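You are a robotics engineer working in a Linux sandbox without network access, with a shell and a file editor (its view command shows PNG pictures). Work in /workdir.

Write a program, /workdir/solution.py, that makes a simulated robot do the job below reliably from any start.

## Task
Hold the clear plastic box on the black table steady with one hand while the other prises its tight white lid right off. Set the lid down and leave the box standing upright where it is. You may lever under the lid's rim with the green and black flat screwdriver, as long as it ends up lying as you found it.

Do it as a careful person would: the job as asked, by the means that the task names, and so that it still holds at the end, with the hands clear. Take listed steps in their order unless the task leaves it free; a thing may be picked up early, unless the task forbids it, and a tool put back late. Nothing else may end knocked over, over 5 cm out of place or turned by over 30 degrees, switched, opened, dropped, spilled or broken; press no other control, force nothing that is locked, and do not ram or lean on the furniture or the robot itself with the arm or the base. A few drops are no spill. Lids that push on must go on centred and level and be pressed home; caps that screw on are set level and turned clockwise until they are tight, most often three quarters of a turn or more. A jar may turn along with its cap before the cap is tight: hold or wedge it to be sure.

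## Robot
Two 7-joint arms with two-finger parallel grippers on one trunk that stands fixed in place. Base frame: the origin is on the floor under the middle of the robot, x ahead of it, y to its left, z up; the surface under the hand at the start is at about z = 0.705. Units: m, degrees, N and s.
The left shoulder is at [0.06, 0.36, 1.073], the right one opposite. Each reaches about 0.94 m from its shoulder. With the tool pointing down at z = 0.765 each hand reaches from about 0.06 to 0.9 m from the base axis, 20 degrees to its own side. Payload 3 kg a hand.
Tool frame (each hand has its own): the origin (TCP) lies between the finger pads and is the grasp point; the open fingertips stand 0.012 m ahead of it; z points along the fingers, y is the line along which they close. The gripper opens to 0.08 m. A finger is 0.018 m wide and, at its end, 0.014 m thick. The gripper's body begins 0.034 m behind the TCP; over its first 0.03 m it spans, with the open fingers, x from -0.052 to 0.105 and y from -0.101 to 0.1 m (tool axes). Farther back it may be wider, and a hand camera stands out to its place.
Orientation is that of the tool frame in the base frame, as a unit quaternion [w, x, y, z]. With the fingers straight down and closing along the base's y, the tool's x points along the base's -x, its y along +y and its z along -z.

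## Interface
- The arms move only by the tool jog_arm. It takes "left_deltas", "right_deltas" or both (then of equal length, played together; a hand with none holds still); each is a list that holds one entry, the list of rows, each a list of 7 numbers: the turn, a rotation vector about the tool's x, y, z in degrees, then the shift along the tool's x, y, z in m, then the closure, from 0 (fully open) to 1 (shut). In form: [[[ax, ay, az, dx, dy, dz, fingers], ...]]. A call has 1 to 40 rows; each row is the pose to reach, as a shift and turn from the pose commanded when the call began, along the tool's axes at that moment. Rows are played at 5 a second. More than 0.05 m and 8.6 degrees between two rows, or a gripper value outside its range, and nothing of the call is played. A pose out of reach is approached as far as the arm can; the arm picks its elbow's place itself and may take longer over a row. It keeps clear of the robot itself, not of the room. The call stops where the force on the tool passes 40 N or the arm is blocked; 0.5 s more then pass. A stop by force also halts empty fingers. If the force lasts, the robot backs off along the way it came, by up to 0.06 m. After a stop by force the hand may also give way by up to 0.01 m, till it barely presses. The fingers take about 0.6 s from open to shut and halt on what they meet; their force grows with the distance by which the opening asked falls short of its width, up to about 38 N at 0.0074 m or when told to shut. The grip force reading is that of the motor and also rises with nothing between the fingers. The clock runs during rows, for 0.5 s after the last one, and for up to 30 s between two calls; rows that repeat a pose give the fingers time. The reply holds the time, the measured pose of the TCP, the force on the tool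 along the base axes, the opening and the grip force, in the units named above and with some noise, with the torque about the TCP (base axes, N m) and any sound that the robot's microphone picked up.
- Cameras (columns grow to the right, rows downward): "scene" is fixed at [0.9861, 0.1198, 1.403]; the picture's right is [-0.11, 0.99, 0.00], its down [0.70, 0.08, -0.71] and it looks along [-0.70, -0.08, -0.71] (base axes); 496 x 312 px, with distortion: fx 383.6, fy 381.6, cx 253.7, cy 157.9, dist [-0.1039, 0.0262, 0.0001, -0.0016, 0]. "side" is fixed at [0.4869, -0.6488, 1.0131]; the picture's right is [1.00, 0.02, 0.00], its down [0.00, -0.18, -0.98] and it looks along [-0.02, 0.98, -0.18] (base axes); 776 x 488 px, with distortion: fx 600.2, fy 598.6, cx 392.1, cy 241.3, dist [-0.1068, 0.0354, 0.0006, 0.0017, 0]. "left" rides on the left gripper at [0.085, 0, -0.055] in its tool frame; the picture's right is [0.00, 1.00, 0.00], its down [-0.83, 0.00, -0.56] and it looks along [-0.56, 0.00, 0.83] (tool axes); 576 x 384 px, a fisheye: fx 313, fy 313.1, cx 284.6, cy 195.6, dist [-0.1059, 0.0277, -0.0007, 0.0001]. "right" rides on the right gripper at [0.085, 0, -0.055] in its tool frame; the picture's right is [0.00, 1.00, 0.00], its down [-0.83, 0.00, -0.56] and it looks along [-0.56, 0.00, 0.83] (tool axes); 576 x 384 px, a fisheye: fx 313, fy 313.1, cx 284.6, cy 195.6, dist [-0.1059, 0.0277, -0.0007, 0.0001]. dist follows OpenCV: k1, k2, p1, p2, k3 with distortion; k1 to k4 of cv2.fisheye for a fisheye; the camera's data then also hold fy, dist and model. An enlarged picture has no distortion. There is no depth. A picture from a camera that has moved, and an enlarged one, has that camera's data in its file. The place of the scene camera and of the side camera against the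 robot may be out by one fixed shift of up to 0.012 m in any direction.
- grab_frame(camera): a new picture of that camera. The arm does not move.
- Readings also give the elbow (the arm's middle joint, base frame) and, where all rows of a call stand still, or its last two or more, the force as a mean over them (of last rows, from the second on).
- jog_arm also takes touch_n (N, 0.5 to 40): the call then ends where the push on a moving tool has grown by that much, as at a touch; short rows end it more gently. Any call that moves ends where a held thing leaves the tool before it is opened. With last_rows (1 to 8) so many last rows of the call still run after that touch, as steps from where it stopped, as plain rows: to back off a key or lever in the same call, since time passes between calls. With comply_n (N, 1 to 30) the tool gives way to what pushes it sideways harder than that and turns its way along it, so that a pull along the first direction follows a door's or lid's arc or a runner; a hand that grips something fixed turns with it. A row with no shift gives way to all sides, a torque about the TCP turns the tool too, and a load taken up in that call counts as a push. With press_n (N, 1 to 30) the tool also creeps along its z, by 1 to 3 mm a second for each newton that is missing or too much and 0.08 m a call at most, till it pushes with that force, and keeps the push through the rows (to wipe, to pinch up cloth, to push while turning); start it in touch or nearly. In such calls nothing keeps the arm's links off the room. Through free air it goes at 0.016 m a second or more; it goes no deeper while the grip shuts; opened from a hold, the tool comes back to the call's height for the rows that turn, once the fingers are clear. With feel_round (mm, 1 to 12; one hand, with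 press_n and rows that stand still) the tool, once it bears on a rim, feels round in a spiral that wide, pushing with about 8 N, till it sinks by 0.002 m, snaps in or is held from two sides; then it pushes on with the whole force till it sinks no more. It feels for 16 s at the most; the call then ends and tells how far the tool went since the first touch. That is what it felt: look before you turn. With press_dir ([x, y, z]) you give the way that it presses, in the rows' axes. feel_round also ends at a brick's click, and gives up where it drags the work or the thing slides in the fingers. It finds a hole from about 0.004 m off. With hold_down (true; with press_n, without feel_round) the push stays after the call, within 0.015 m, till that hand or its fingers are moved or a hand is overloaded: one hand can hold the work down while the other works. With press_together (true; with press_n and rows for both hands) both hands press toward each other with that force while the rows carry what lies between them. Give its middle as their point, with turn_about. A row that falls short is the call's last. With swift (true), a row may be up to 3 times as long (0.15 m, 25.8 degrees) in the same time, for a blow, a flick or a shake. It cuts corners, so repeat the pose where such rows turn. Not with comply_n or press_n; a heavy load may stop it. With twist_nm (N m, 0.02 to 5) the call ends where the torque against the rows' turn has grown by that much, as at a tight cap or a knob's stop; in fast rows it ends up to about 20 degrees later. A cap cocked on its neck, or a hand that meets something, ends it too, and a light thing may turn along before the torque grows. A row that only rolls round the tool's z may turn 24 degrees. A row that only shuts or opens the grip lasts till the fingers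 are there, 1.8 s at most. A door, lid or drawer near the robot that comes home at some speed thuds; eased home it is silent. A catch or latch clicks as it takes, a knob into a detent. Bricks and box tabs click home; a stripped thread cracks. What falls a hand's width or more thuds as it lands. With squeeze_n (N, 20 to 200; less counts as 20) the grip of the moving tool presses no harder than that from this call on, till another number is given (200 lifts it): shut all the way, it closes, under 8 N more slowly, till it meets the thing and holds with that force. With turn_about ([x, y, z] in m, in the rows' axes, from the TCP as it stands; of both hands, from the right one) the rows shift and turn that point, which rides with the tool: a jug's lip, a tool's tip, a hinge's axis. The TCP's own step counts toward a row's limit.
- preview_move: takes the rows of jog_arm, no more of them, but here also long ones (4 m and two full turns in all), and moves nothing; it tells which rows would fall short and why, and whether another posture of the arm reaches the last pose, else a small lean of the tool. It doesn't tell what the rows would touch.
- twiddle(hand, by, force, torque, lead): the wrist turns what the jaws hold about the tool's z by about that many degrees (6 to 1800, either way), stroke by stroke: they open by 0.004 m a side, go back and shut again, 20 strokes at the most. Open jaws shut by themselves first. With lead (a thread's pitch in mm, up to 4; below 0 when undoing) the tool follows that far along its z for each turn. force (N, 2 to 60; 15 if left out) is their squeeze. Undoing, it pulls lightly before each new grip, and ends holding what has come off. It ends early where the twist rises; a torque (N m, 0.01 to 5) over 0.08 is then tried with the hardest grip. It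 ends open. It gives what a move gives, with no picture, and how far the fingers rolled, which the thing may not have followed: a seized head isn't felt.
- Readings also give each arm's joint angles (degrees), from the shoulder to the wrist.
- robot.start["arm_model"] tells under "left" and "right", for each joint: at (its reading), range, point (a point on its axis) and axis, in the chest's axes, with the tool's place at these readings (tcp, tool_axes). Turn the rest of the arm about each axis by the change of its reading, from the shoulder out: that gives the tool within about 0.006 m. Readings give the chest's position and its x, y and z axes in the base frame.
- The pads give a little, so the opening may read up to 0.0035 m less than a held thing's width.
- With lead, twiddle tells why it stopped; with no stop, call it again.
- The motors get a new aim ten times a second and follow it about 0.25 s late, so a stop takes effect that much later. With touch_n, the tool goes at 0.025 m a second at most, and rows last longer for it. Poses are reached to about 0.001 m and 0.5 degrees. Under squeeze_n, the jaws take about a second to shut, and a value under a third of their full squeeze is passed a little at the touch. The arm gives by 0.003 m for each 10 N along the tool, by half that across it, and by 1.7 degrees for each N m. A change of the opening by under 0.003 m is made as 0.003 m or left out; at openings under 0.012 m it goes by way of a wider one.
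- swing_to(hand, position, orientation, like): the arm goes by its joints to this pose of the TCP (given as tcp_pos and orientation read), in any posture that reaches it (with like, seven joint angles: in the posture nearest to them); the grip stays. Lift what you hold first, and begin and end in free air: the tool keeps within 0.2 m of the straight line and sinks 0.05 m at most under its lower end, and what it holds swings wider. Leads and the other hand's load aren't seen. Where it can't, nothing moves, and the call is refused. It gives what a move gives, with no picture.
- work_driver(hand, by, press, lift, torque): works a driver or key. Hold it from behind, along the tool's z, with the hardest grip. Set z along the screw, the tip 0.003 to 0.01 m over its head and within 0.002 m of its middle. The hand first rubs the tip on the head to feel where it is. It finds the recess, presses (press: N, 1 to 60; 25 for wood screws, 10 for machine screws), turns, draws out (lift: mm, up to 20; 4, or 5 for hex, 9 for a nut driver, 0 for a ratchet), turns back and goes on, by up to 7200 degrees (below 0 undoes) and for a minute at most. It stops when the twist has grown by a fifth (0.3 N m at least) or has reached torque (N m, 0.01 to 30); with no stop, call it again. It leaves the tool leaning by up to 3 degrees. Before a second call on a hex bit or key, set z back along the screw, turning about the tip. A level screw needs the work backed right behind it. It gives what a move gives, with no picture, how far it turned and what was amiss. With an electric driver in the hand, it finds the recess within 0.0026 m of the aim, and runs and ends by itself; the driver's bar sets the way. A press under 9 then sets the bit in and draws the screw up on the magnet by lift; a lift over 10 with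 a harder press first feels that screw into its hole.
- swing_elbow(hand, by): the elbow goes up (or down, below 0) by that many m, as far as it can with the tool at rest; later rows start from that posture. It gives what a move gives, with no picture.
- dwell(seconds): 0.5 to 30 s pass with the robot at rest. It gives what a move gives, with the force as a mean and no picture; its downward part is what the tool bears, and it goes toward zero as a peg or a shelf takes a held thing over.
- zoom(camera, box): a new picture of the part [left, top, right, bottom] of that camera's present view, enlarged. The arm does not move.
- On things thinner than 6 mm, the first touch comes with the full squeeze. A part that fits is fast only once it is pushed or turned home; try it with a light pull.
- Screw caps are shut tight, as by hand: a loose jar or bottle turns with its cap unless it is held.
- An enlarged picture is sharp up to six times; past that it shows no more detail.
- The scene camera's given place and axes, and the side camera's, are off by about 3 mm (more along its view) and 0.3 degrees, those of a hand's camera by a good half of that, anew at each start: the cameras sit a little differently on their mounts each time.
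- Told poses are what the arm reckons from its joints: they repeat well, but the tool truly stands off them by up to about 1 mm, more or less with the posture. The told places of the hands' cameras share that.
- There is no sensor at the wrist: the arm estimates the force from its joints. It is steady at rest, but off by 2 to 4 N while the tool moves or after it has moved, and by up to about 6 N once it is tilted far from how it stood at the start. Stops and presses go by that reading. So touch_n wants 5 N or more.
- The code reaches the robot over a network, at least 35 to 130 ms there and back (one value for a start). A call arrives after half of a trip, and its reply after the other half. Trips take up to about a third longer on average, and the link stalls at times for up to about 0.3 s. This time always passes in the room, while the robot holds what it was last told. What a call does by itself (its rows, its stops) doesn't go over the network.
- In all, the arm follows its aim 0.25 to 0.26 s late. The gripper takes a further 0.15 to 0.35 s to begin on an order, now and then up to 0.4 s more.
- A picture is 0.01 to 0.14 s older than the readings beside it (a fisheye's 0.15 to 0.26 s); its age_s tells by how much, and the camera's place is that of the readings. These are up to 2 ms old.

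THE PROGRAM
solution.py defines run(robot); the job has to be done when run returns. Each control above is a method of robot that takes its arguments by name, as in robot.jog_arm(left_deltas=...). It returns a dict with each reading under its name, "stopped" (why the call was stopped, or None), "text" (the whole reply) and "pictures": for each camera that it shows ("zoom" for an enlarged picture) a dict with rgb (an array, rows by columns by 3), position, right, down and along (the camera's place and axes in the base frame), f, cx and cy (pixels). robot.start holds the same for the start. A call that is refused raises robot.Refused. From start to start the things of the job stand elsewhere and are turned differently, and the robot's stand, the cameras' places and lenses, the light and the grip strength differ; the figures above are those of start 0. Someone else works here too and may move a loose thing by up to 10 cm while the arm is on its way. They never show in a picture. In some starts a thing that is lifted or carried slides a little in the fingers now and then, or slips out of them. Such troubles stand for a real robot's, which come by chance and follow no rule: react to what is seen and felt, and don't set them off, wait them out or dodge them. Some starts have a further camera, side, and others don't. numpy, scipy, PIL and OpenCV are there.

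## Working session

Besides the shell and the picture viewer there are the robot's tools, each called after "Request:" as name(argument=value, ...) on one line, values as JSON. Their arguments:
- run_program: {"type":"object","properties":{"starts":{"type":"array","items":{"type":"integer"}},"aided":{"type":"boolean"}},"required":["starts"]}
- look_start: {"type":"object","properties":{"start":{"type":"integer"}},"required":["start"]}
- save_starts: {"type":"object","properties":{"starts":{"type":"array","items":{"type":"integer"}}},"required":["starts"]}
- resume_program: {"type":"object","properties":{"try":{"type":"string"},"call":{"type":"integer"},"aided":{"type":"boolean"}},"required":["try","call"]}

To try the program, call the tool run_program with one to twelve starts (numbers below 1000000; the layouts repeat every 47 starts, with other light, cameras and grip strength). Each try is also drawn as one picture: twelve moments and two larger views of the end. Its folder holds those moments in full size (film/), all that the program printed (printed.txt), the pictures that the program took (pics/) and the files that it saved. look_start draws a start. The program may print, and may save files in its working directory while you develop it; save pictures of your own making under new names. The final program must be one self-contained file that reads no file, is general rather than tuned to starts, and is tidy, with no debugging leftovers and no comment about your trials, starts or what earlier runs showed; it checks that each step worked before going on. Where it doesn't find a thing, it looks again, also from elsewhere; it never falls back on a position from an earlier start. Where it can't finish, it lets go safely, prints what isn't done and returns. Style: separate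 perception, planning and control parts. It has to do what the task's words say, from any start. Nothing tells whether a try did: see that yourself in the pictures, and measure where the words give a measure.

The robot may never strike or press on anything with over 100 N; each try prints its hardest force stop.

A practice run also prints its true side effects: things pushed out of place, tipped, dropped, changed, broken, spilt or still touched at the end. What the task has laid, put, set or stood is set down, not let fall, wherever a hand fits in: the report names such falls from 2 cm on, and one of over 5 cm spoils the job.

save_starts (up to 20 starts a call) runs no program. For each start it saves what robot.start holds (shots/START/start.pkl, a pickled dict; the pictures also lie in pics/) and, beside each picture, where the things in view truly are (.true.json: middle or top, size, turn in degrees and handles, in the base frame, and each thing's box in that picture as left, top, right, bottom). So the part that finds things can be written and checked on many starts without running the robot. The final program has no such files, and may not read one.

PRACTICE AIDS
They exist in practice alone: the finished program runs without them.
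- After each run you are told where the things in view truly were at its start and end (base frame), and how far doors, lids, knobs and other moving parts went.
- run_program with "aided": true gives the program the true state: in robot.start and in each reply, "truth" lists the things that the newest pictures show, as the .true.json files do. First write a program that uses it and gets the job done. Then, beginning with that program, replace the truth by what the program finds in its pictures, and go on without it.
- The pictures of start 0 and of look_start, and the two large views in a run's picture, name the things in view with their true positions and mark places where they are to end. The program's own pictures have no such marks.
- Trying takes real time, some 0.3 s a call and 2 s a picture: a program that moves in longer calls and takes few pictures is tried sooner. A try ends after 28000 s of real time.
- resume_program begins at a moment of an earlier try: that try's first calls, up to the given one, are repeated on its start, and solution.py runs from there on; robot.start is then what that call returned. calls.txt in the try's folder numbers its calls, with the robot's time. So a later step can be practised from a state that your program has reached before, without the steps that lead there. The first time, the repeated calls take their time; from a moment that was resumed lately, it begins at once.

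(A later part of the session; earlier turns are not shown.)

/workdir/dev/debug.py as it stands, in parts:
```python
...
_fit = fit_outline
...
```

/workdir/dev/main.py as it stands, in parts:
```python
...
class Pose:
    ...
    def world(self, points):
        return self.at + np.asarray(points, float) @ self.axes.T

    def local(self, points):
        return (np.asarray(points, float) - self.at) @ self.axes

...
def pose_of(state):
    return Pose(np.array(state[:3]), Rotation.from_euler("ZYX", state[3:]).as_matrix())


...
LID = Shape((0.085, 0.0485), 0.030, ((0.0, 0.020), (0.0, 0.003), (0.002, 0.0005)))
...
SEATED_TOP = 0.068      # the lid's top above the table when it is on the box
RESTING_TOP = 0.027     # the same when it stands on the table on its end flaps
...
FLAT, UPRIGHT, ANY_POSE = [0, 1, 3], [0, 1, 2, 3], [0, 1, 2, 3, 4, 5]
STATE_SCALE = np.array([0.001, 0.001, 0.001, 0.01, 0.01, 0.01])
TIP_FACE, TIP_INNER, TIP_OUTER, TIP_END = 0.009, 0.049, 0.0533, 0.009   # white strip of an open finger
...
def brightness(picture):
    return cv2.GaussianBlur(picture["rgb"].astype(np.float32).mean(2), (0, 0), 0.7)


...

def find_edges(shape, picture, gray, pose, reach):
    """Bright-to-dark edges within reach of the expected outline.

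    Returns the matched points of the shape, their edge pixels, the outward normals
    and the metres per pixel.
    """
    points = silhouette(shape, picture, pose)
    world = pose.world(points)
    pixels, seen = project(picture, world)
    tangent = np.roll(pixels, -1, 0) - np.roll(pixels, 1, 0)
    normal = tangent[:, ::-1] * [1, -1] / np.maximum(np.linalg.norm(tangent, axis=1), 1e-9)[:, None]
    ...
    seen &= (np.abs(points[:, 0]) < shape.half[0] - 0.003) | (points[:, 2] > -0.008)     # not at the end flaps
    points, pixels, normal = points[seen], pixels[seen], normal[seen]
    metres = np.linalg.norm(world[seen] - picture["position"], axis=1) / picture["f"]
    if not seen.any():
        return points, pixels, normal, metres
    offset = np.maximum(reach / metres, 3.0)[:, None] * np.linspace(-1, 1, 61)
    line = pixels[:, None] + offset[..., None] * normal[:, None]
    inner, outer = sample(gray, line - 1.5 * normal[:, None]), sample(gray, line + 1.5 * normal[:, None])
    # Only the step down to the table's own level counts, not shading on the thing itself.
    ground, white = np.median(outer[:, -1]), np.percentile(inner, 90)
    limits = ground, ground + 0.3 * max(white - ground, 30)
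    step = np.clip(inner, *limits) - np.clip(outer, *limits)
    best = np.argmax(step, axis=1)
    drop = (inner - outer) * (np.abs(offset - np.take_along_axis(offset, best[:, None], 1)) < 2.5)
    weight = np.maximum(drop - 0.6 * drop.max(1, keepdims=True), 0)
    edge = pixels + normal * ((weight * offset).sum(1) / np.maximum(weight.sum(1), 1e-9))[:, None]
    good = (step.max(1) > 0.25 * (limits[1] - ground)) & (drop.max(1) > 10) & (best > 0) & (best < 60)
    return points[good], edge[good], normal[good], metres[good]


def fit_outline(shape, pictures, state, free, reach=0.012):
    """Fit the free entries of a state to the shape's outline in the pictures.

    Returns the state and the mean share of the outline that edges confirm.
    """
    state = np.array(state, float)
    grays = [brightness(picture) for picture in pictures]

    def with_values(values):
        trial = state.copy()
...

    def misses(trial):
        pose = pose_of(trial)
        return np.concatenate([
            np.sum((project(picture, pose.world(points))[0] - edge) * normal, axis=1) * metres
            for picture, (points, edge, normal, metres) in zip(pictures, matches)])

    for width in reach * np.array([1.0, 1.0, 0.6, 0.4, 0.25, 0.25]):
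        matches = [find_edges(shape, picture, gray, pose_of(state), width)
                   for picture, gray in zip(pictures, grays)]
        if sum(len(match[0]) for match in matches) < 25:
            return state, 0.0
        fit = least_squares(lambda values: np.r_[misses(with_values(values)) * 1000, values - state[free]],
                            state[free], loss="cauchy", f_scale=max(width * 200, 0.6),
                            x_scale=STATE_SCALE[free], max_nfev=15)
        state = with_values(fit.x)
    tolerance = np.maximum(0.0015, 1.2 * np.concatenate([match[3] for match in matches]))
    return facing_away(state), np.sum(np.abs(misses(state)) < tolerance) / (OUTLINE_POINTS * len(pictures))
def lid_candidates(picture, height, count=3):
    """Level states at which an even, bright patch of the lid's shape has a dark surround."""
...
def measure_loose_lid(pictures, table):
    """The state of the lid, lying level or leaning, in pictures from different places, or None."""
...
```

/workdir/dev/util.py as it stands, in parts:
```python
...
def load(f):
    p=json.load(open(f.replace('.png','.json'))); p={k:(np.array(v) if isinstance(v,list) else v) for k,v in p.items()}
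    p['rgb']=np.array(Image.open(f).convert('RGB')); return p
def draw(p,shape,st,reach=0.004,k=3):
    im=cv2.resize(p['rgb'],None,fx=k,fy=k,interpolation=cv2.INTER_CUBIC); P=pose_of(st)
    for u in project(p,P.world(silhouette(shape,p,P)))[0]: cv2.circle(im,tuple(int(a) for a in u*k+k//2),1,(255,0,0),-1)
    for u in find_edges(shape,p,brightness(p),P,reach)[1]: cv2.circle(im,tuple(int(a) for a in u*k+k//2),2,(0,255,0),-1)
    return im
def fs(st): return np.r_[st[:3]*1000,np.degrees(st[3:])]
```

```bash
cd /workdir; sed -n '/-> pinch True/,$p' runs/015_start24/log.txt | cut -c1-270 | head -60; echo; sed -n '/-> pinch True/,$p' runs/015_start19/log.txt | cut -c1-270 | head -70
```

```text
      -> pinch True
 24 remove_lid jog_ 519.6 50.3 734.9 F -4 0 -2 w77.0 | 592.5 6.4 796.8 F 0 -1 1 w10.8   lidd[584, 50, 736]y180t0 lid[583, 49, 780]y180t0
 25 remove_lid jog_ 519.6 50.4 734.9 F -4 0 -2 w77.0 | 592.4 -53.5 797.2 F 0 2 1 w10.8   lidd[584, 50, 736]y180t0 lid[584, -11, 781]y180t0
 26 remove_lid jog_ 519.6 50.3 734.9 F -4 0 -2 w77.0 | 592.4 -53.4 797.2 F 0 2 2 w27.7   lidd[584, 50, 736]y180t0 lid[590, -25, 747]y-169t48
 27 remove_lid jog_ 519.6 50.3 734.9 F -4 0 -2 w77.0 | 592.2 -53.2 812.1 F -0 -0 1 w27.7   lidd[584, 50, 736]y180t0 lid[590, -25, 747]y-169t47
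 28 remove_lid jog_ 519.6 50.3 734.9 F -4 0 -2 w77.0 | 592.3 -53.3 812.0 F -0 0 1 w0.0   lidd[584, 50, 736]y180t0 lid[591, -25, 747]y-169t47
      -> lower False
 29 withdraw_r jog_ 519.6 50.3 734.9 F -4 0 -2 w77.0 | 592.3 -53.3 812.0 F -0 -0 1 w28.1   lidd[584, 50, 736]y180t0 lid[591, -25, 747]y-169t47
 30 withdraw_r jog_ 519.6 50.4 734.9 F -4 0 -2 w77.0 | 592.7 -53.9 914.4 F 1 0 0 w28.1   lidd[584, 50, 736]y180t0 lid[592, -25, 746]y-169t46
 31 withdraw_r jog_ 519.6 50.3 734.9 F -4 0 -2 w77.0 | 592.6 -53.4 914.4 F 0 -0 1 w79.9   lidd[584, 50, 736]y180t0 lid[593, -26, 746]y-169t46
 32 locate_lid jog_ 519.6 50.2 734.9 F -4 -0 -2 w77.0 | 592.3 -39.3 924.8 F 0 -1 1 w79.9   lidd[584, 50, 736]y180t0 lid[594, -26, 746]y-170t45
 33 locate_lid grab  lidd[584, 50, 736]y180t0 lid[594, -26, 745]y-170t45
      cam None
 34 locate_lid jog_ 519.5 50.4 734.9 F -2 0 -2 w77.0 | 621.1 -170.7 924.2 F 1 -0 1 w79.9   lidd[584, 50, 736]y180t0 lid[598, -28, 743]y-173t41
 35 locate_lid grab  lidd[584, 50, 736]y180t0 lid[598, -28, 743]y-173t41
      cam None
      -> locate_lid 599.0 -34.4 742.3 z 0.20 -0.71 0.67
 36 pinch      jog_ 519.8 50.3 734.9 F -3 -0 0 w77.0 | 621.9 -93.3 745.9 F -2 2 1 w28.1  stopped in row 8 (right hand): the force on the tool passed its limit at 179 N (the readin lidd[584, 50, 736]y180t0 lid[601, -29, 743]y-174t40
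      -> pinch False
      -> lower False
 37 withdraw_r jog_ 519.6 50.5 734.9 F -2 -1 -1 w77.0 | 621.2 -92.7 745.7 F -1 2 1 w28.1   lidd[584, 50, 736]y180t0 lid[601, -29, 743]y-174t40
 38 withdraw_r jog_ 519.6 50.5 734.9 F -3 -0 -0 w77.0 | 626.7 -113.3 914.7 F -0 1 0 w28.1   lidd[584, 50, 736]y180t0 lid[602, -29, 743]y-174t40
 39 withdraw_r jog_ 519.6 50.4 734.9 F -3 -1 -0 w77.0 | 626.5 -113.3 914.0 F -0 1 1 w79.9   lidd[584, 50, 736]y180t0 lid[602, -29, 743]y-173t40
 40 locate_lid jog_ 519.6 50.4 734.9 F -3 -1 -1 w77.0 | 592.5 -40.3 924.7 F 0 -0 0 w79.9   lidd[584, 50, 736]y180t0 lid[603, -29, 743]y-173t40
 41 locate_lid grab  lidd[584, 50, 736]y180t0 lid[603, -29, 743]y-173t40
      cam None
 42 locate_lid jog_ 519.5 50.4 734.9 F -2 -1 -2 w77.0 | 621.8 -170.1 924.0 F 1 2 1 w79.9   lidd[584, 50, 736]y180t0 lid[603, -28, 743]y-173t40
 43 locate_lid grab  lidd[584, 50, 736]y180t0 lid[603, -28, 743]y-173t40
      cam None
      -> locate_lid 604.3 -37.7 750.3 z 0.05 -0.63 0.78
 44 pinch      jog_ 519.6 50.2 734.9 F -3 -1 -2 w77.0 | 621.0 -80.7 737.3 F 0 2 1 w28.4   lidd[584, 50, 736]y180t0 lid[604, -28, 743]y-173t40
 45 pinch      jog_ 519.6 50.4 734.9 F -3 -1 -1 w77.0 | 621.0 -80.3 736.9 F 1 2 1 w28.4  stopped in row 2 (right hand): the force on the tool changed by as much as was asked; the  lidd[584, 50, 736]y180t0 lid[605, -28, 743]y-173t40
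 46 pinch      jog_ 519.6 50.4 734.9 F -2 -1 -1 w77.0 | 621.0 -80.3 736.9 F 1 2 1 w0.0   lidd[584, 50, 736]y180t0 lid[605, -28, 743]y-173t40
      -> pinch False
      -> lower False
 47 withdraw_r jog_ 519.6 50.4 734.9 F -2 -1 -1 w77.0 | 621.0 -80.3 736.9 F 1 2 1 w28.1   lidd[584, 50, 736]y180t0 lid[605, -28, 743]y-173t40
 48 withdraw_r jog_ 519.7 50.7 734.9 F -3 -1 -1 w77.0 | 622.0 -99.8 915.0 F -1 2 -0 w28.1   lidd[584, 50, 736]y180t0 lid[605, -27, 743]y-172t40
 49 withdraw_r jog_ 519.6 50.6 734.9 F -3 -1 -1 w77.0 | 621.7 -99.2 914.8 F -2 2 0 w79.9   lidd[584, 50, 736]y180t0 lid[605, -27, 743]y-172t40
 50 locate_lid jog_ 519.5 50.8 734.9 F -2 -0 -2 w77.0 | 592.0 -39.1 924.1 F 2 1 2 w79.9   lidd[584, 50, 736]y180t0 lid[606, -27, 743]y-172t40
 51 locate_lid grab  lidd[584, 50, 736]y180t0 lid[606, -27, 743]y-172t40
      cam None
 52 locate_lid jog_ 519.6 50.3 734.9 F -3 1 -1 w77.0 | 621.9 -171.2 925.1 F 0 -0 1 w79.9   lidd[584, 50, 736]y180t0 lid[606, -27, 743]y-172t40
 53 locate_lid grab  lidd[584, 50, 736]y180t0 lid[606, -27, 743]y-172t40
      cam None
      -> locate_lid 607.9 -35.4 746.2 z 0.11 -0.68 0.73
 54 pinch      jog_ 519.7 50.3 734.9 F -3 -1 -1 w77.0 | 629.4 -88.3 743.0 F -0 2 2 w28.1  stopped in row 7 (right hand): the force on the tool passed its limit at 171 N (the readin lidd[584, 50, 736]y180t0 lid[608, -27, 743]y-171t40
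      -> pinch False
      -> lower False
 55 withdraw_r jog_ 519.6 50.3 734.9 F -3 -1 -1 w77.0 | 629.4 -88.4 743.2 F -0 2 2 w28.1   lidd[584, 50, 736]y180t0 lid[608, -27, 743]y-171t40
 56 withdraw_r jog_ 519.6 50.5 734.9 F -3 -0 -2 w77.0 | 631.9 -108.0 914.5 F 0 1 -0 w28.1   lidd[584, 50, 736]y180t0 lid[608, -26, 743]y-171t40
 57 withdraw_r jog_ 519.6 50.5 734.9 F -3 -1 -2 w77.0 | 632.0 -107.9 914.4 F 0 1 -0 w79.9   lidd[584, 50, 736]y180t0 lid[608, -26, 743]y-171t40
 58 locate_lid jog_ 519.5 50.7 734.9 F -3 0 -1 w77.0 | 592.3 -40.1 924.2 F 0 2 0 w79.9   lidd[584, 50, 736]y180t0 lid[609, -26, 743]y-171t40
 59 locate_lid grab  lidd[584, 50, 736]y180t0 lid[609, -26, 743]y-171t40
      cam None
 60 locate_lid jog_ 519.7 50.7 734.9 F -3 0 -2 w77.0 | 621.4 -170.3 924.6 F 1 1 1 w79.9   lidd[584, 50, 736]y180t0 lid[609, -26, 743]y-171t40
 61 locate_lid grab  lidd[584, 50, 736]y180t0 lid[609, -26, 743]y-171t40
      cam None
      fit 610.8 -33.4 747.4 9.7 0.2 41.8 q0.61
      fit 610.8 -33.4 747.4 9.7 0.2 41.8 q0.61
      fit 610.8 -33.4 747.4 9.7 0.2 41.8 q0.61

      -> pinch True
 24 remove_lid jog_ 516.9 34.7 734.5 F -4 2 4 w77.4 | 588.9 -10.0 797.1 F -1 0 -0 w10.8   lidd[581, 33, 735]y180t0 lid[580, 33, 780]y180t0
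 25 remove_lid jog_ 516.9 34.7 734.5 F -4 2 4 w77.4 | 588.9 -9.9 796.9 F -1 0 -0 w10.8   lidd[581, 33, 735]y180t0 lid[580, 33, 780]y180t0
 26 remove_lid jog_ 516.9 34.7 734.5 F -4 3 4 w77.4 | 588.8 -10.0 797.3 F -1 0 1 w27.8   lidd[581, 33, 735]y180t0 lid[581, 33, 766]y179t0
 27 remove_lid jog_ 517.0 34.7 734.5 F -4 2 4 w77.4 | 588.8 -9.9 812.1 F -0 -0 -0 w27.8   lidd[581, 33, 735]y180t0 lid[581, 33, 766]y179t0
 28 remove_lid jog_ 517.0 34.6 734.5 F -4 2 4 w77.4 | 588.8 -9.9 812.1 F -0 -0 -0 w0.0   lidd[581, 33, 735]y180t0 lid[581, 33, 766]y179t0
      -> lower False
 29 withdraw_r jog_ 517.0 34.6 734.5 F -4 2 4 w77.4 | 588.8 -9.9 812.1 F -0 -0 -0 w28.0   lidd[581, 33, 735]y180t0 lid[581, 33, 766]y179t0
 30 withdraw_r jog_ 516.9 34.7 734.5 F -4 3 4 w77.4 | 588.9 -9.3 913.4 F -1 -0 1 w28.0   lidd[581, 34, 735]y180t0 lid[581, 33, 766]y179t0
 31 withdraw_r jog_ 516.9 34.6 734.5 F -4 2 4 w77.4 | 588.9 -9.4 913.4 F -1 -1 1 w80.0   lidd[581, 33, 735]y180t0 lid[581, 33, 766]y179t0
 32 locate_lid jog_ 516.9 34.8 734.5 F -4 2 4 w77.4 | 588.1 -55.9 923.5 F -1 0 2 w80.0   lidd[581, 34, 735]y180t0 lid[581, 33, 766]y179t0
 33 locate_lid grab  lidd[581, 33, 735]y180t0 lid[581, 33, 766]y179t0
      cam None
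 34 locate_lid jog_ 517.0 34.7 734.5 F -4 2 6 w77.4 | 619.2 -187.5 923.8 F -1 0 1 w80.0   lidd[581, 33, 735]y180t0 lid[581, 33, 766]y179t0
 35 locate_lid grab  lidd[581, 33, 735]y180t0 lid[581, 33, 766]y179t0
      cam None
      fit 582.9 34.9 775.0 -0.7 0.4 -0.9 q0.66
      fit 582.8 34.9 774.8 -0.7 0.4 -0.6 q0.60
      -> locate_lid 582.9 34.9 775.0 z 0.01 0.02 1.00
 36 pinch      jog_ 516.9 34.8 734.5 F -3 1 4 w77.4 | 592.3 -7.6 792.1 F -2 0 2 w27.6   lidd[581, 34, 735]y180t0 lid[581, 33, 766]y179t0
 37 pinch      jog_ 516.9 34.7 734.5 F -4 2 4 w77.4 | 592.5 -8.2 783.0 F -1 -0 2 w27.6  stopped in row 17 (right hand): the force on the tool changed by as much as was asked; the lidd[581, 33, 735]y180t0 lid[581, 33, 766]y179t0
 38 pinch      jog_ 516.9 34.7 734.5 F -3 2 3 w77.4 | 591.9 -8.6 783.1 F -1 -0 3 w10.8   lidd[581, 34, 735]y180t0 lid[581, 34, 766]y179t0
      -> pinch True
 39 carry      jog_ 516.9 34.7 734.5 F -3 2 4 w77.4 | 592.0 -8.9 797.9 F -1 0 0 w10.8   lidd[581, 33, 735]y180t0 lid[581, 34, 780]y179t0
 40 carry      jog_ 516.9 34.7 734.5 F -3 1 4 w77.2 | 595.3 -55.0 797.4 F -2 1 1 w0.0  stopped in row 4 (right hand): the held thing left the tool; the commanded pose is now the lidd[581, 34, 735]y180t0 lid[580, 0, 768]y178t19
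      -> carry False
      -> lower False
 41 withdraw_r jog_ 516.9 34.7 734.5 F -3 1 4 w77.2 | 595.2 -54.8 797.5 F -2 0 2 w28.0   lidd[581, 33, 735]y180t0 lid[580, 0, 768]y178t19
 42 withdraw_r jog_ 516.9 34.8 734.5 F -2 2 4 w77.2 | 594.7 -54.9 913.3 F -0 -0 0 w28.0   lidd[581, 34, 735]y180t0 lid[580, 0, 768]y178t19
 43 withdraw_r jog_ 516.9 34.6 734.5 F -3 2 4 w77.2 | 594.8 -54.5 913.6 F -1 0 1 w80.0   lidd[581, 33, 735]y180t0 lid[580, 0, 768]y178t19
 44 locate_lid jog_ 517.0 34.8 734.5 F -3 2 5 w77.2 | 589.6 -57.8 922.4 F -0 0 1 w80.0   lidd[581, 34, 735]y180t0 lid[581, 0, 768]y178t19
 45 locate_lid grab  lidd[581, 34, 735]y180t0 lid[580, 0, 768]y178t19
      cam None
 46 locate_lid jog_ 516.9 34.7 734.5 F -4 3 6 w77.2 | 617.6 -185.9 924.1 F -1 1 0 w80.0   lidd[581, 33, 735]y180t0 lid[580, 0, 768]y178t19
 47 locate_lid grab  lidd[581, 33, 735]y180t0 lid[580, 0, 768]y178t19
      cam None
      -> locate_lid 582.7 -3.6 780.0 z -0.02 -0.37 0.93
 48 pinch      jog_ 516.9 34.5 734.6 F -4 3 4 w77.2 | 590.6 -49.9 779.1 F -1 1 2 w27.6   lidd[581, 33, 735]y180t0 lid[580, 0, 768]y178t19
 49 pinch      jog_ 516.9 34.7 734.5 F -4 4 4 w77.2 | 591.7 -45.9 768.3 F -2 0 3 w27.6   lidd[581, 34, 735]y180t0 lid[580, 0, 768]y178t22
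 50 pinch      jog_ 516.9 34.6 734.5 F -4 4 4 w77.2 | 591.2 -45.5 768.0 F -0 1 1 w0.0   lidd[581, 33, 735]y180t0 lid[580, -3, 768]y177t31
      -> pinch False
      -> lower False
 51 withdraw_r jog_ 516.9 34.8 734.5 F -4 4 4 w77.2 | 591.2 -45.5 768.2 F -0 1 2 w28.0   lidd[581, 34, 735]y180t0 lid[580, -3, 769]y176t35
 52 withdraw_r jog_ 516.8 34.8 734.5 F -3 3 4 w77.2 | 591.0 -56.8 912.7 F -0 1 -0 w28.0   lidd[581, 34, 735]y180t0 lid[580, -3, 769]y176t35
 53 withdraw_r jog_ 516.9 34.7 734.5 F -4 3 4 w77.2 | 591.0 -56.7 912.7 F 0 2 -0 w80.0   lidd[581, 33, 735]y180t0 lid[580, -3, 769]y176t35
 54 locate_lid jog_ 516.9 34.9 734.5 F -4 3 5 w77.2 | 589.7 -56.7 924.0 F -0 -0 0 w80.0   lidd[581, 34, 735]y180t0 lid[580, -3, 769]y176t35
 55 locate_lid grab  lidd[581, 34, 735]y180t0 lid[580, -3, 769]y176t35
      cam None
 56 locate_lid jog_ 516.9 34.7 734.5 F -4 4 6 w77.2 | 617.7 -186.5 923.1 F -0 1 1 w80.0   lidd[581, 34, 735]y180t0 lid[580, -3, 769]y176t35
 57 locate_lid grab  lidd[581, 33, 735]y180t0 lid[580, -3, 769]y176t35
      cam None
      -> locate_lid 582.3 -8.4 780.9 z -0.02 -0.58 0.82
 58 pinch      jog_ 516.8 34.3 734.6 F -6 1 4 w77.2 | 588.8 -54.2 769.3 F -0 2 2 w28.4   lidd[581, 33, 735]y180t0 lid[580, -4, 769]y176t34
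 59 pinch      jog_ 517.0 35.1 734.7 F -5 2 4 w77.2 | 589.3 -46.0 759.3 F 0 -0 4 w28.4   lidd[581, 34, 735]y180t0 lid[581, -3, 770]y177t36
 60 pinch      jog_ 516.9 34.7 734.6 F -5 2 4 w77.2 | 589.3 -46.0 758.7 F -2 1 2 w10.8   lidd[581, 34, 735]y180t0 lid[581, -2, 772]y177t40
      -> pinch True
 61 carry      jog_ 517.0 34.7 734.6 F -5 2 4 w77.2 | 588.8 -44.9 773.2 F -0 2 -0 w10.8   lidd[581, 34, 735]y180t0 lid[581, 0, 786]y177t40
 62 carry      jog_ 516.8 34.7 734.6 F -4 2 6 w77.2 | 601.8 -150.1 749.1 F -2 1 3 w10.8   lidd[581, 34, 735]y180t0 lid[590, -107, 734]y-179t4
      -> carry True
 63 lower      jog_ 517.0 34.7 734.6 F -4 2 6 w77.2 | 602.2 -149.2 740.7 F -1 -0 2 w10.8  stopped in row 13 (right hand): the force on the tool changed by as much as was asked; the lidd[581, 34, 735]y180t0 lid[590, -107, 725]y-180t4
      -> lower True
 64 withdraw_r jog_ 517.0 34.7 734.6 F -4 2 6 w77.2 | 601.7 -149.5 740.5 F -0 0 2 w27.8   lidd[581, 34, 735]y180t0 lid[589, -105, 723]y-180t0
 65 withdraw_r jog_ 517.0 34.8 734.6 F -4 2 6 w77.2 | 602.2 -149.5 913.2 F -1 -0 0 w27.8   lidd[581, 34, 735]y180t0 lid[589, -105, 723]y-180t0
 66 withdraw_r jog_ 517.0 34.7 734.6 F -4 2 6 w77.2 | 602.4 -149.4 913.5 F -1 1 1 w80.0   lidd[581, 34, 735]y180t0 lid[589, -105, 723]y-180t0
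 67 withdraw_l jog_ 517.0 34.6 734.6 F -4 2 6 w80.0 | 602.3 -149.4 913.5 F -1 0 1 w80.0   lidd[581, 34, 735]y180t0 lid[589, -105, 723]y-180t0
 68 withdraw_l jog_ 464.5 35.2 734.6 F -4 1 7 w80.0 | 602.3 -149.4 913.5 F -1 0 1 w80.0   lidd[581, 34, 735]y180t0 lid[589, -105, 723]y-180t0
 69 withdraw_l jog_ 438.8 33.7 859.9 F -4 3 5 w80.0 | 602.5 -149.7 913.4 F -0 -0 1 w80.0   lidd[581, 34, 735]y180t0 lid[589, -105, 723]y-180t0
 70 check_resu grab  lidd[581, 34, 735]y180t0 lid[589, -105, 723]y-180t0
      fit 578.6 33.9 766.4 -0.1 0.0 0.0 q0.91
      fit 589.5 -104.4 733.1 0.7 0.0 0.0 q0.88
```

View /workdir/runs/015_start24/film.png

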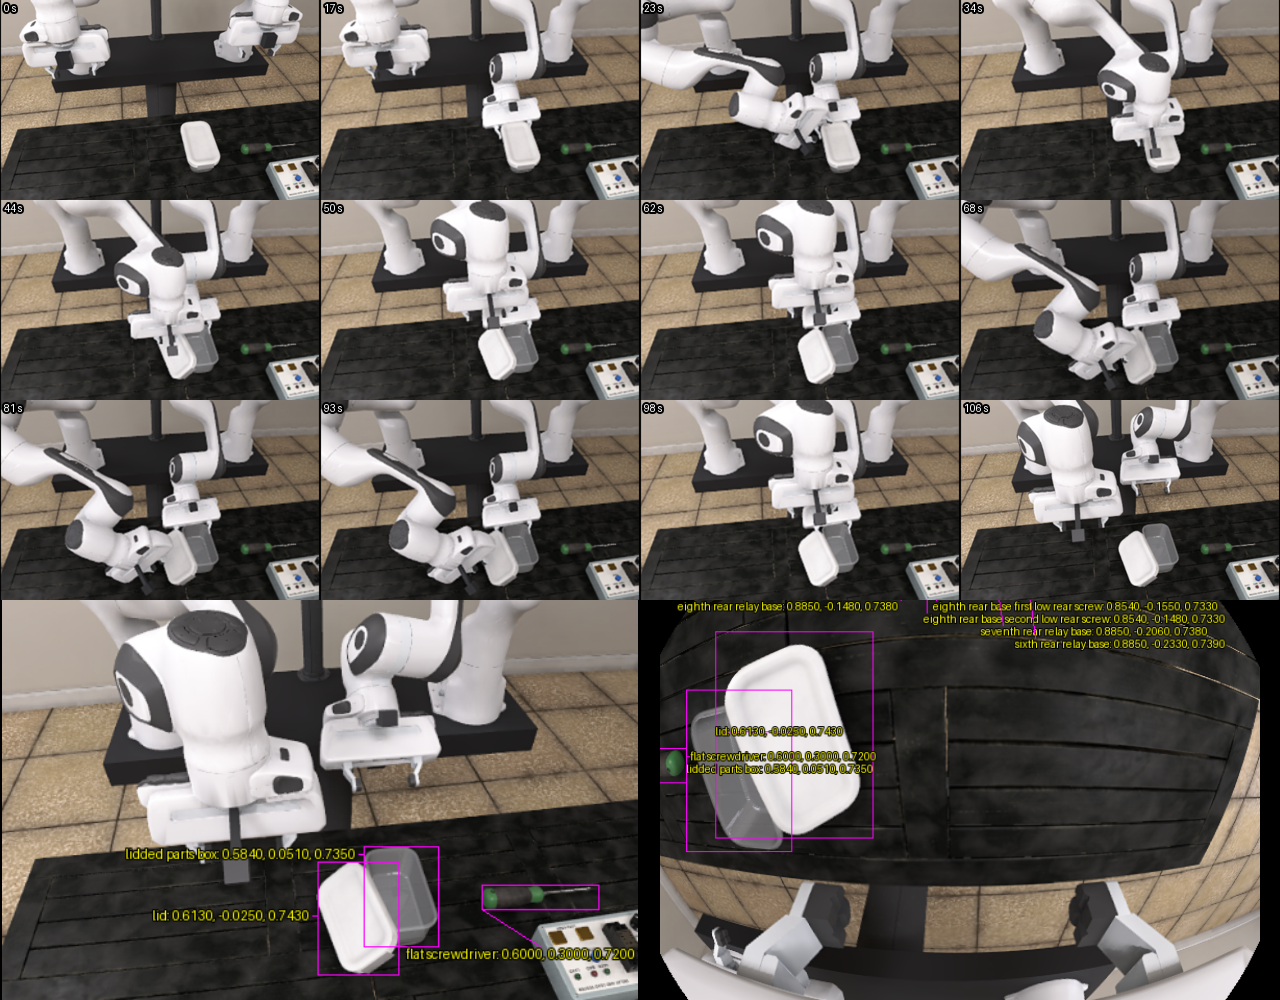

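```bash
cd /workdir; cat dev/util.py; cat dev/mont.py; ls runs/015_start24/pics runs/015_start19/pics | tr '\n' ' '; cat runs/015_start24/pics/*33*right*.json | head -c 1500
```

```text
import json,sys,glob
sys.path.insert(0,'/workdir/dev')
import main
from main import *
from PIL import Image
np.set_printoptions(precision=2,suppress=True,linewidth=170)
def load(f):
    p=json.load(open(f.replace('.png','.json'))); p={k:(np.array(v) if isinstance(v,list) else v) for k,v in p.items()}
    p['rgb']=np.array(Image.open(f).convert('RGB')); return p
def draw(p,shape,st,reach=0.004,k=3):
    im=cv2.resize(p['rgb'],None,fx=k,fy=k,interpolation=cv2.INTER_CUBIC); P=pose_of(st)
    for u in project(p,P.world(silhouette(shape,p,P)))[0]: cv2.circle(im,tuple(int(a) for a in u*k+k//2),1,(255,0,0),-1)
    for u in find_edges(shape,p,brightness(p),P,reach)[1]: cv2.circle(im,tuple(int(a) for a in u*k+k//2),2,(0,255,0),-1)
    return im
def fs(st): return np.r_[st[:3]*1000,np.degrees(st[3:])]
import sys
from PIL import Image,ImageDraw
def mont(files,out,cols=2,w=776):
    ims=[Image.open(f).convert('RGB') for f in files]
    ims=[i.resize((w,int(i.height*w/i.width))) for i in ims]
    h=max(i.height for i in ims); rows=-(-len(ims)//cols)
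    W=Image.new('RGB',(cols*w,rows*h))
    for k,(i,f) in enumerate(zip(ims,files)):
        ImageDraw.Draw(i).text((4,4),'/'.join(f.split('/')[-2:]),fill=(255,255,0))
        W.paste(i,((k%cols)*w,(k//cols)*h))
    W.save(out)
if __name__=='__main__':
    mont(sys.argv[3:],'/workdir/m.png',int(sys.argv[1]),int(sys.argv[2]))
runs/015_start19/pics: 000_left.json 000_left.png 000_right.json 000_right.png 000_scene.json 000_scene.png 000_side.json 000_side.png 002_left.json 002_left.png 005_left.json 005_left.png 011_left.json 011_left.png 040_right.json 040_right.png 043_right.json 043_right.png 055_right.json 055_right.png 058_right.json 058_right.png 068_right.json 068_right.png 070_right.json 070_right.png 087_left.json 087_left.png  runs/015_start24/pics: 000_left.json 000_left.png 000_right.json 000_right.png 000_scene.json 000_scene.png 000_side.json 000_side.png 002_left.json 002_left.png 005_left.json 005_left.png 011_left.json 011_left.png 041_right.json 041_right.png 043_right.json 043_right.png 051_right.json 051_right.png 053_right.json 053_right.png 063_right.json 063_right.png 065_right.json 065_right.png 073_right.json 073_right.png 075_right.json 075_right.png 083_right.json 083_right.png 085_right.json 085_right.png cat: 'runs/015_start24/pics/*33*right*.json': No such file or directory
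```

```bash
cd /workdir; cat > dev/t_lean.py <<'EOF'
exec(open('/workdir/dev/util.py').read())
rows=[]
for d,a,b in [('015_start24',41,43),('015_start24',83,85),('015_start19',55,58),('015_start19',68,70)]:
    ps=[load(f'/workdir/runs/{d}/pics/{n:03d}_right.png') for n in (a,b)]
    st=measure_loose_lid(ps,0.705); print(d,fs(st),[round(fit_outline(LID,[p],st,[0],reach=0.004)[1],2) for p in ps])
    rows.append(np.hstack([draw(p,LID,st,k=1 if False else 2)[:560,200:950] for p in ps]))
im=np.vstack(rows); Image.fromarray(cv2.resize(im,None,fx=0.7,fy=0.7,interpolation=cv2.INTER_AREA)).save('/workdir/m.png')
EOF
python dev/t_lean.py
```

```text
015_start24 [598.98 -34.38 742.28  10.74   5.79  47.3 ] [np.float64(0.53), np.float64(0.61)]
015_start24 [614.05 -32.49 747.03  10.54  -0.07  41.76] [np.float64(0.5), np.float64(0.68)]
015_start19 [582.67  -3.56 779.98  -2.63  -0.02  21.44] [np.float64(0.67), np.float64(0.54)]
015_start19 [582.31  -8.4  780.88  -4.09   1.4   35.33] [np.float64(0.66), np.float64(0.53)]
```

View /workdir/m.png

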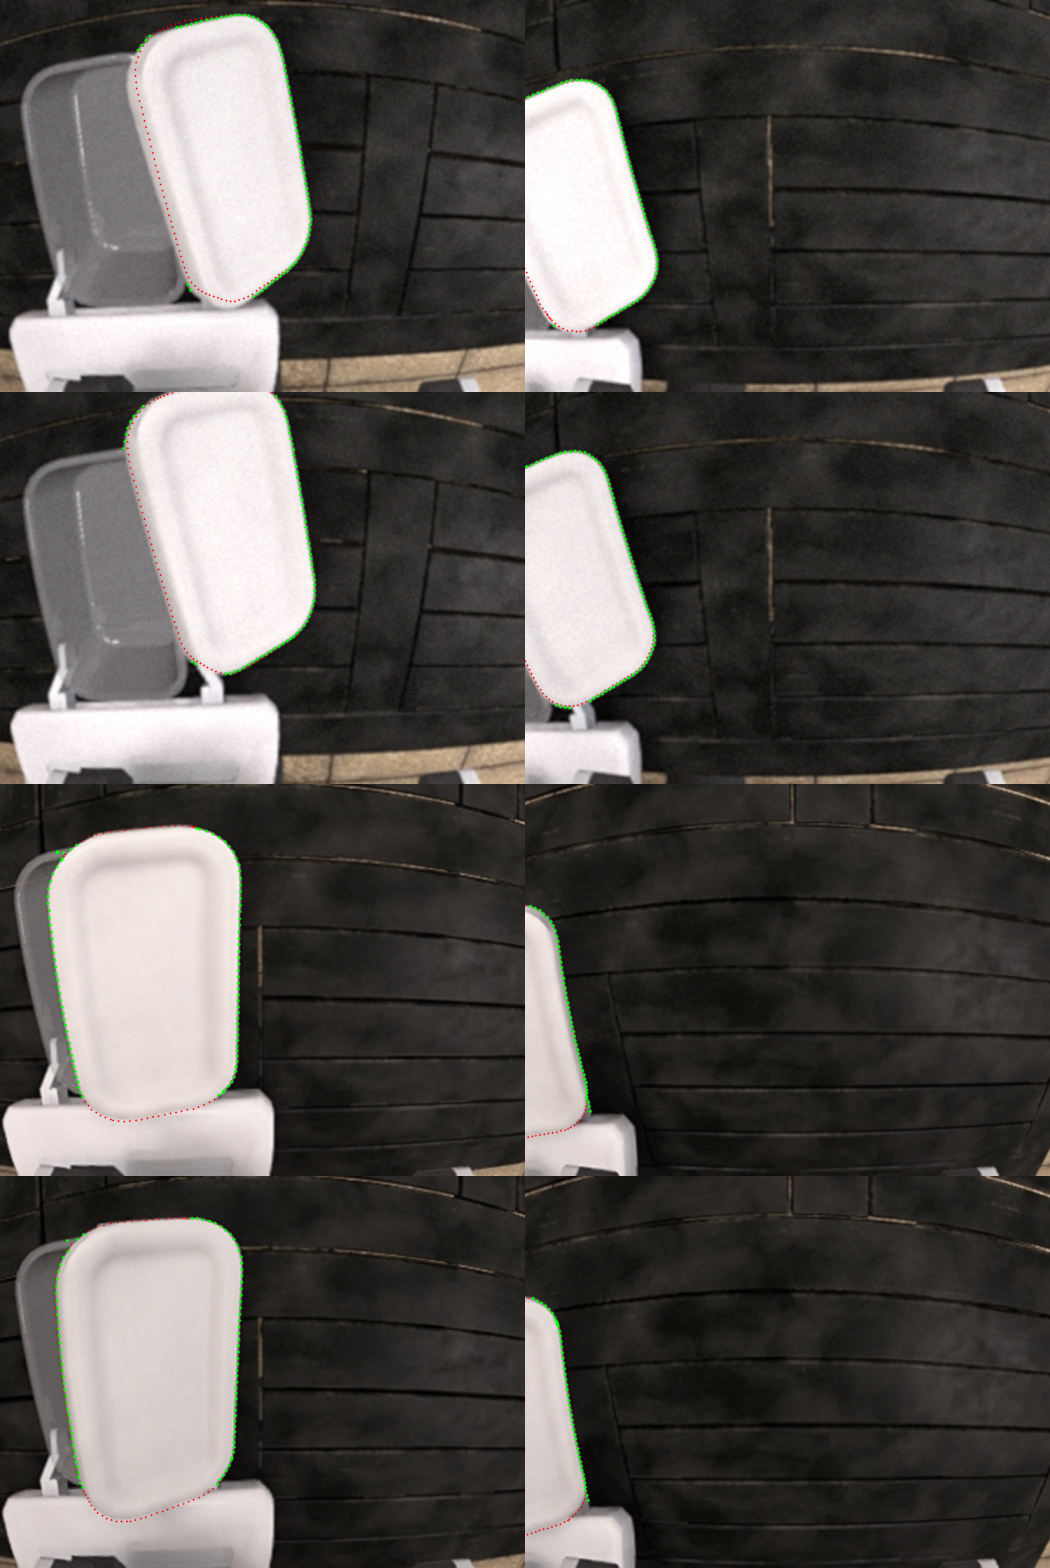

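```bash
cd /workdir; python - <<'EOF'
s=open('dev/main.py').read()
s=s.replace('''def find_edges(shape, picture, gray, pose, reach):
    """Bright-to-dark edges within reach of the expected outline.
''','''def find_edges(shape, picture, gray, pose, reach, band):
    """Edges within reach of the expected outline that step down through a band of brightness.
''')
s=s.replace('''    # Only the step down to the table's own level counts, not shading on the thing itself.
    ground, white = np.median(outer[:, -1]), np.percentile(inner, 90)
    limits = ground, ground + 0.3 * max(white - ground, 30)
''','''    ground, white = np.median(outer[:, -1]), np.percentile(inner, 90)
    limits = ground + np.array(band) * max(white - ground, 30)
''')
s=s.replace("0.25 * (limits[1] - ground))","0.25 * np.ptp(limits))")
s=s.replace("def fit_outline(shape, pictures, state, free, reach=0.012):","def fit_outline(shape, pictures, state, free, reach=0.012, band=AGAINST_TABLE):")
s=s.replace("pose_of(state), width)\n","pose_of(state), width, band)\n")
s=s.replace('''STATE_SCALE =''','''AGAINST_TABLE, AGAINST_BOX = (0.0, 0.3), (0.35, 0.7)     # brightness bands, from the ground (0) to white (1)
STATE_SCALE =''')
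open('dev/main.py','w').write(s)
u=open('dev/util.py').read()
u=u.replace("def draw(p,shape,st,reach=0.004,k=3):","def draw(p,shape,st,reach=0.004,k=3,band=AGAINST_TABLE):").replace("P,reach)[1]","P,reach,band)[1]")
open('dev/util.py','w').write(u)
d=open('dev/debug.py').read()
d=d.replace("def fit_outline(shape, pictures, state, free, reach=0.012):\n    st, q = _fit(shape, pictures, state, free, reach)","def fit_outline(shape, pictures, state, free, **kw):\n    st, q = _fit(shape, pictures, state, free, **kw)")
open('dev/debug.py','w').write(d)
EOF
cat > dev/t_loose.py <<'EOF'
exec(open('/workdir/dev/util.py').read())
import re
from multiprocessing import Pool
cases=[]
for d in ['014_start14']+[f'015_start{k}' for k in (19,20,21,23,24,25,26)]:
    L=[l for l in open(f'/workdir/runs/{d}/log.txt') if 'locate_lid grab' in l]
    fsx=sorted(glob.glob(f'/workdir/runs/{d}/pics/*_right.png'))[1:]
    for i in range(0,min(len(fsx),6),2):
        m=re.search(r' lid\[(\S+), (\S+), (\S+)\]y(\S+)t(\d+)',L[i+1]); x,y,z,yaw,t=map(float,m.groups())
        st=np.r_[x/1e3,y/1e3,z/1e3,np.radians((yaw+90)%180-90),0,np.radians(t)]; st[:3]+=pose_of(st).axes[:,2]*0.009
        cases.append((d,fsx[i],fsx[i+1],st))
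def f(c):
    d,a,b,tr=c; ps=[load(a),load(b)]; out=f'{d} {fs(tr).round()}'
    for band in [(0,0.3),(0.35,0.7),(0.2,0.7)]:
        fits=[fit_outline(LID,ps,state+[0,0,0,0,0,roll],ANY_POSE,reach=0.02,band=band) for top,rolls in ((SEATED_TOP,[0.0]),(RESTING_TOP,[0.0]),(0.05,[-0.5,0.5])) for state in lid_candidates(ps[0],0.705+top,count=2) for roll in rolls]
        st,q=max(fits,key=lambda f:f[1]); T=pose_of(tr)
        e=T.local(pose_of(st).world([0.01,0.043,0]))-[0.01,0.043,0]
        out+=f' | q{q:.2f} {(e*1000).round()} r{np.degrees(st[5]-tr[5]):.0f}'
    return out
with Pool(4) as P:
    for r in P.map(f,cases): print(r)
EOF
python dev/t_loose.py
```

```text
014_start14 [ 690. -100.  732.    1.    0.    0.] | q0.91 [ 2. -2.  1.] r-0 | q0.92 [ 2. -2.  1.] r-0 | q0.92 [ 2. -2.  1.] r-0
014_start14 [ 687. -141.  732.    0.    0.    0.] | q0.86 [ 2. -2.  4.] r1 | q0.87 [ 2. -2.  3.] r0 | q0.87 [ 2. -2.  3.] r0
015_start19 [581.  33. 775.  -1.   0.   0.] | q0.66 [ 2.  2. -1.] r-1 | q0.69 [ 2.  2. -1.] r-1 | q0.68 [ 2.  2. -1.] r-1
015_start19 [580.  -3. 777.  -2.   0.  19.] | q0.59 [3. 0. 5.] r2 | q0.66 [3. 1. 4.] r1 | q0.66 [3. 1. 4.] r1
015_start19 [580.  -8. 776.  -4.   0.  35.] | q0.59 [3. 2. 4.] r0 | q0.67 [3. 2. 4.] r1 | q0.66 [3. 2. 4.] r0
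015_start20 [630.  41. 778.   1.   0.  14.] | q0.47 [-0.  0. -3.] r2 | q0.51 [-0.  0. -3.] r2 | q0.52 [-1.  0. -3.] r2
015_start21 [598. -14. 756.   1.   0.  41.] | q0.46 [6. 1. 2.] r3 | q0.66 [10.  5. -1.] r-0 | q0.66 [11.  5. -1.] r-0
015_start21 [603. -24. 750.   8.   0.  40.] | q0.59 [1. 1. 3.] r1 | q0.86 [1. 0. 4.] r1 | q0.86 [1. 0. 4.] r1
015_start21 [604. -24. 750.   8.   0.  40.] | q0.57 [0. 2. 3.] r0 | q0.84 [1. 1. 5.] r2 | q0.84 [1. 1. 5.] r2
015_start23 [572.  22. 751.   9.   0.  42.] | q0.59 [ 3. -2.  2.] r2 | q0.89 [ 3. -1.  1.] r1 | q0.89 [ 3. -1.  2.] r1
015_start23 [574.  19. 750.   9.   0.  40.] | q0.59 [ 4. -2.  2.] r3 | q0.89 [ 3. -1.  0.] r1 | q0.89 [ 3. -1.  0.] r1
015_start23 [576.  18. 750.   9.   0.  40.] | q0.61 [ 3. -2.  1.] r1 | q0.90 [ 2. -1. -0.] r1 | q0.90 [ 2. -1. -0.] r1
015_start24 [599. -34. 750.   7.   0.  41.] | q0.56 [ 1. -6. -2.] r6 | q0.78 [-1. -1. -2.] r3 | q0.77 [-1. -1. -2.] r3
015_start24 [604. -34. 750.   7.   0.  40.] | q0.59 [-1. -3.  2.] r-1 | q0.85 [-0. -3.  5.] r1 | q0.85 [-0. -3.  5.] r1
015_start24 [607. -33. 750.   8.   0.  40.] | q0.58 [ 1. -5.  1.] r3 | q0.88 [ 0. -2. -2.] r0 | q0.86 [ 0. -2. -2.] r0
015_start25 [644. -35. 750.   6.   0.  40.] | q0.56 [ 3. -0.  3.] r1 | q0.87 [2. 1. 3.] r0 | q0.86 [2. 1. 3.] r0
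015_start25 [651. -30. 750.   7.   0.  40.] | q0.56 [ 4. -2.  5.] r4 | q0.85 [ 4.  0. -1.] r-1 | q0.85 [ 4.  0. -1.] r-1
015_start25 [654. -29. 750.   8.   0.  40.] | q0.48 [ 4. -2.  4.] r4 | q0.70 [ 4.  0. -1.] r-1 | q0.70 [ 4.  0. -1.] r-1
015_start26 [647. -39. 739.   1.   0.  17.] | q0.64 [ 0. -1.  1.] r3 | q0.88 [ 0. -1.  1.] r3 | q0.87 [ 0. -1.  1.] r3
```

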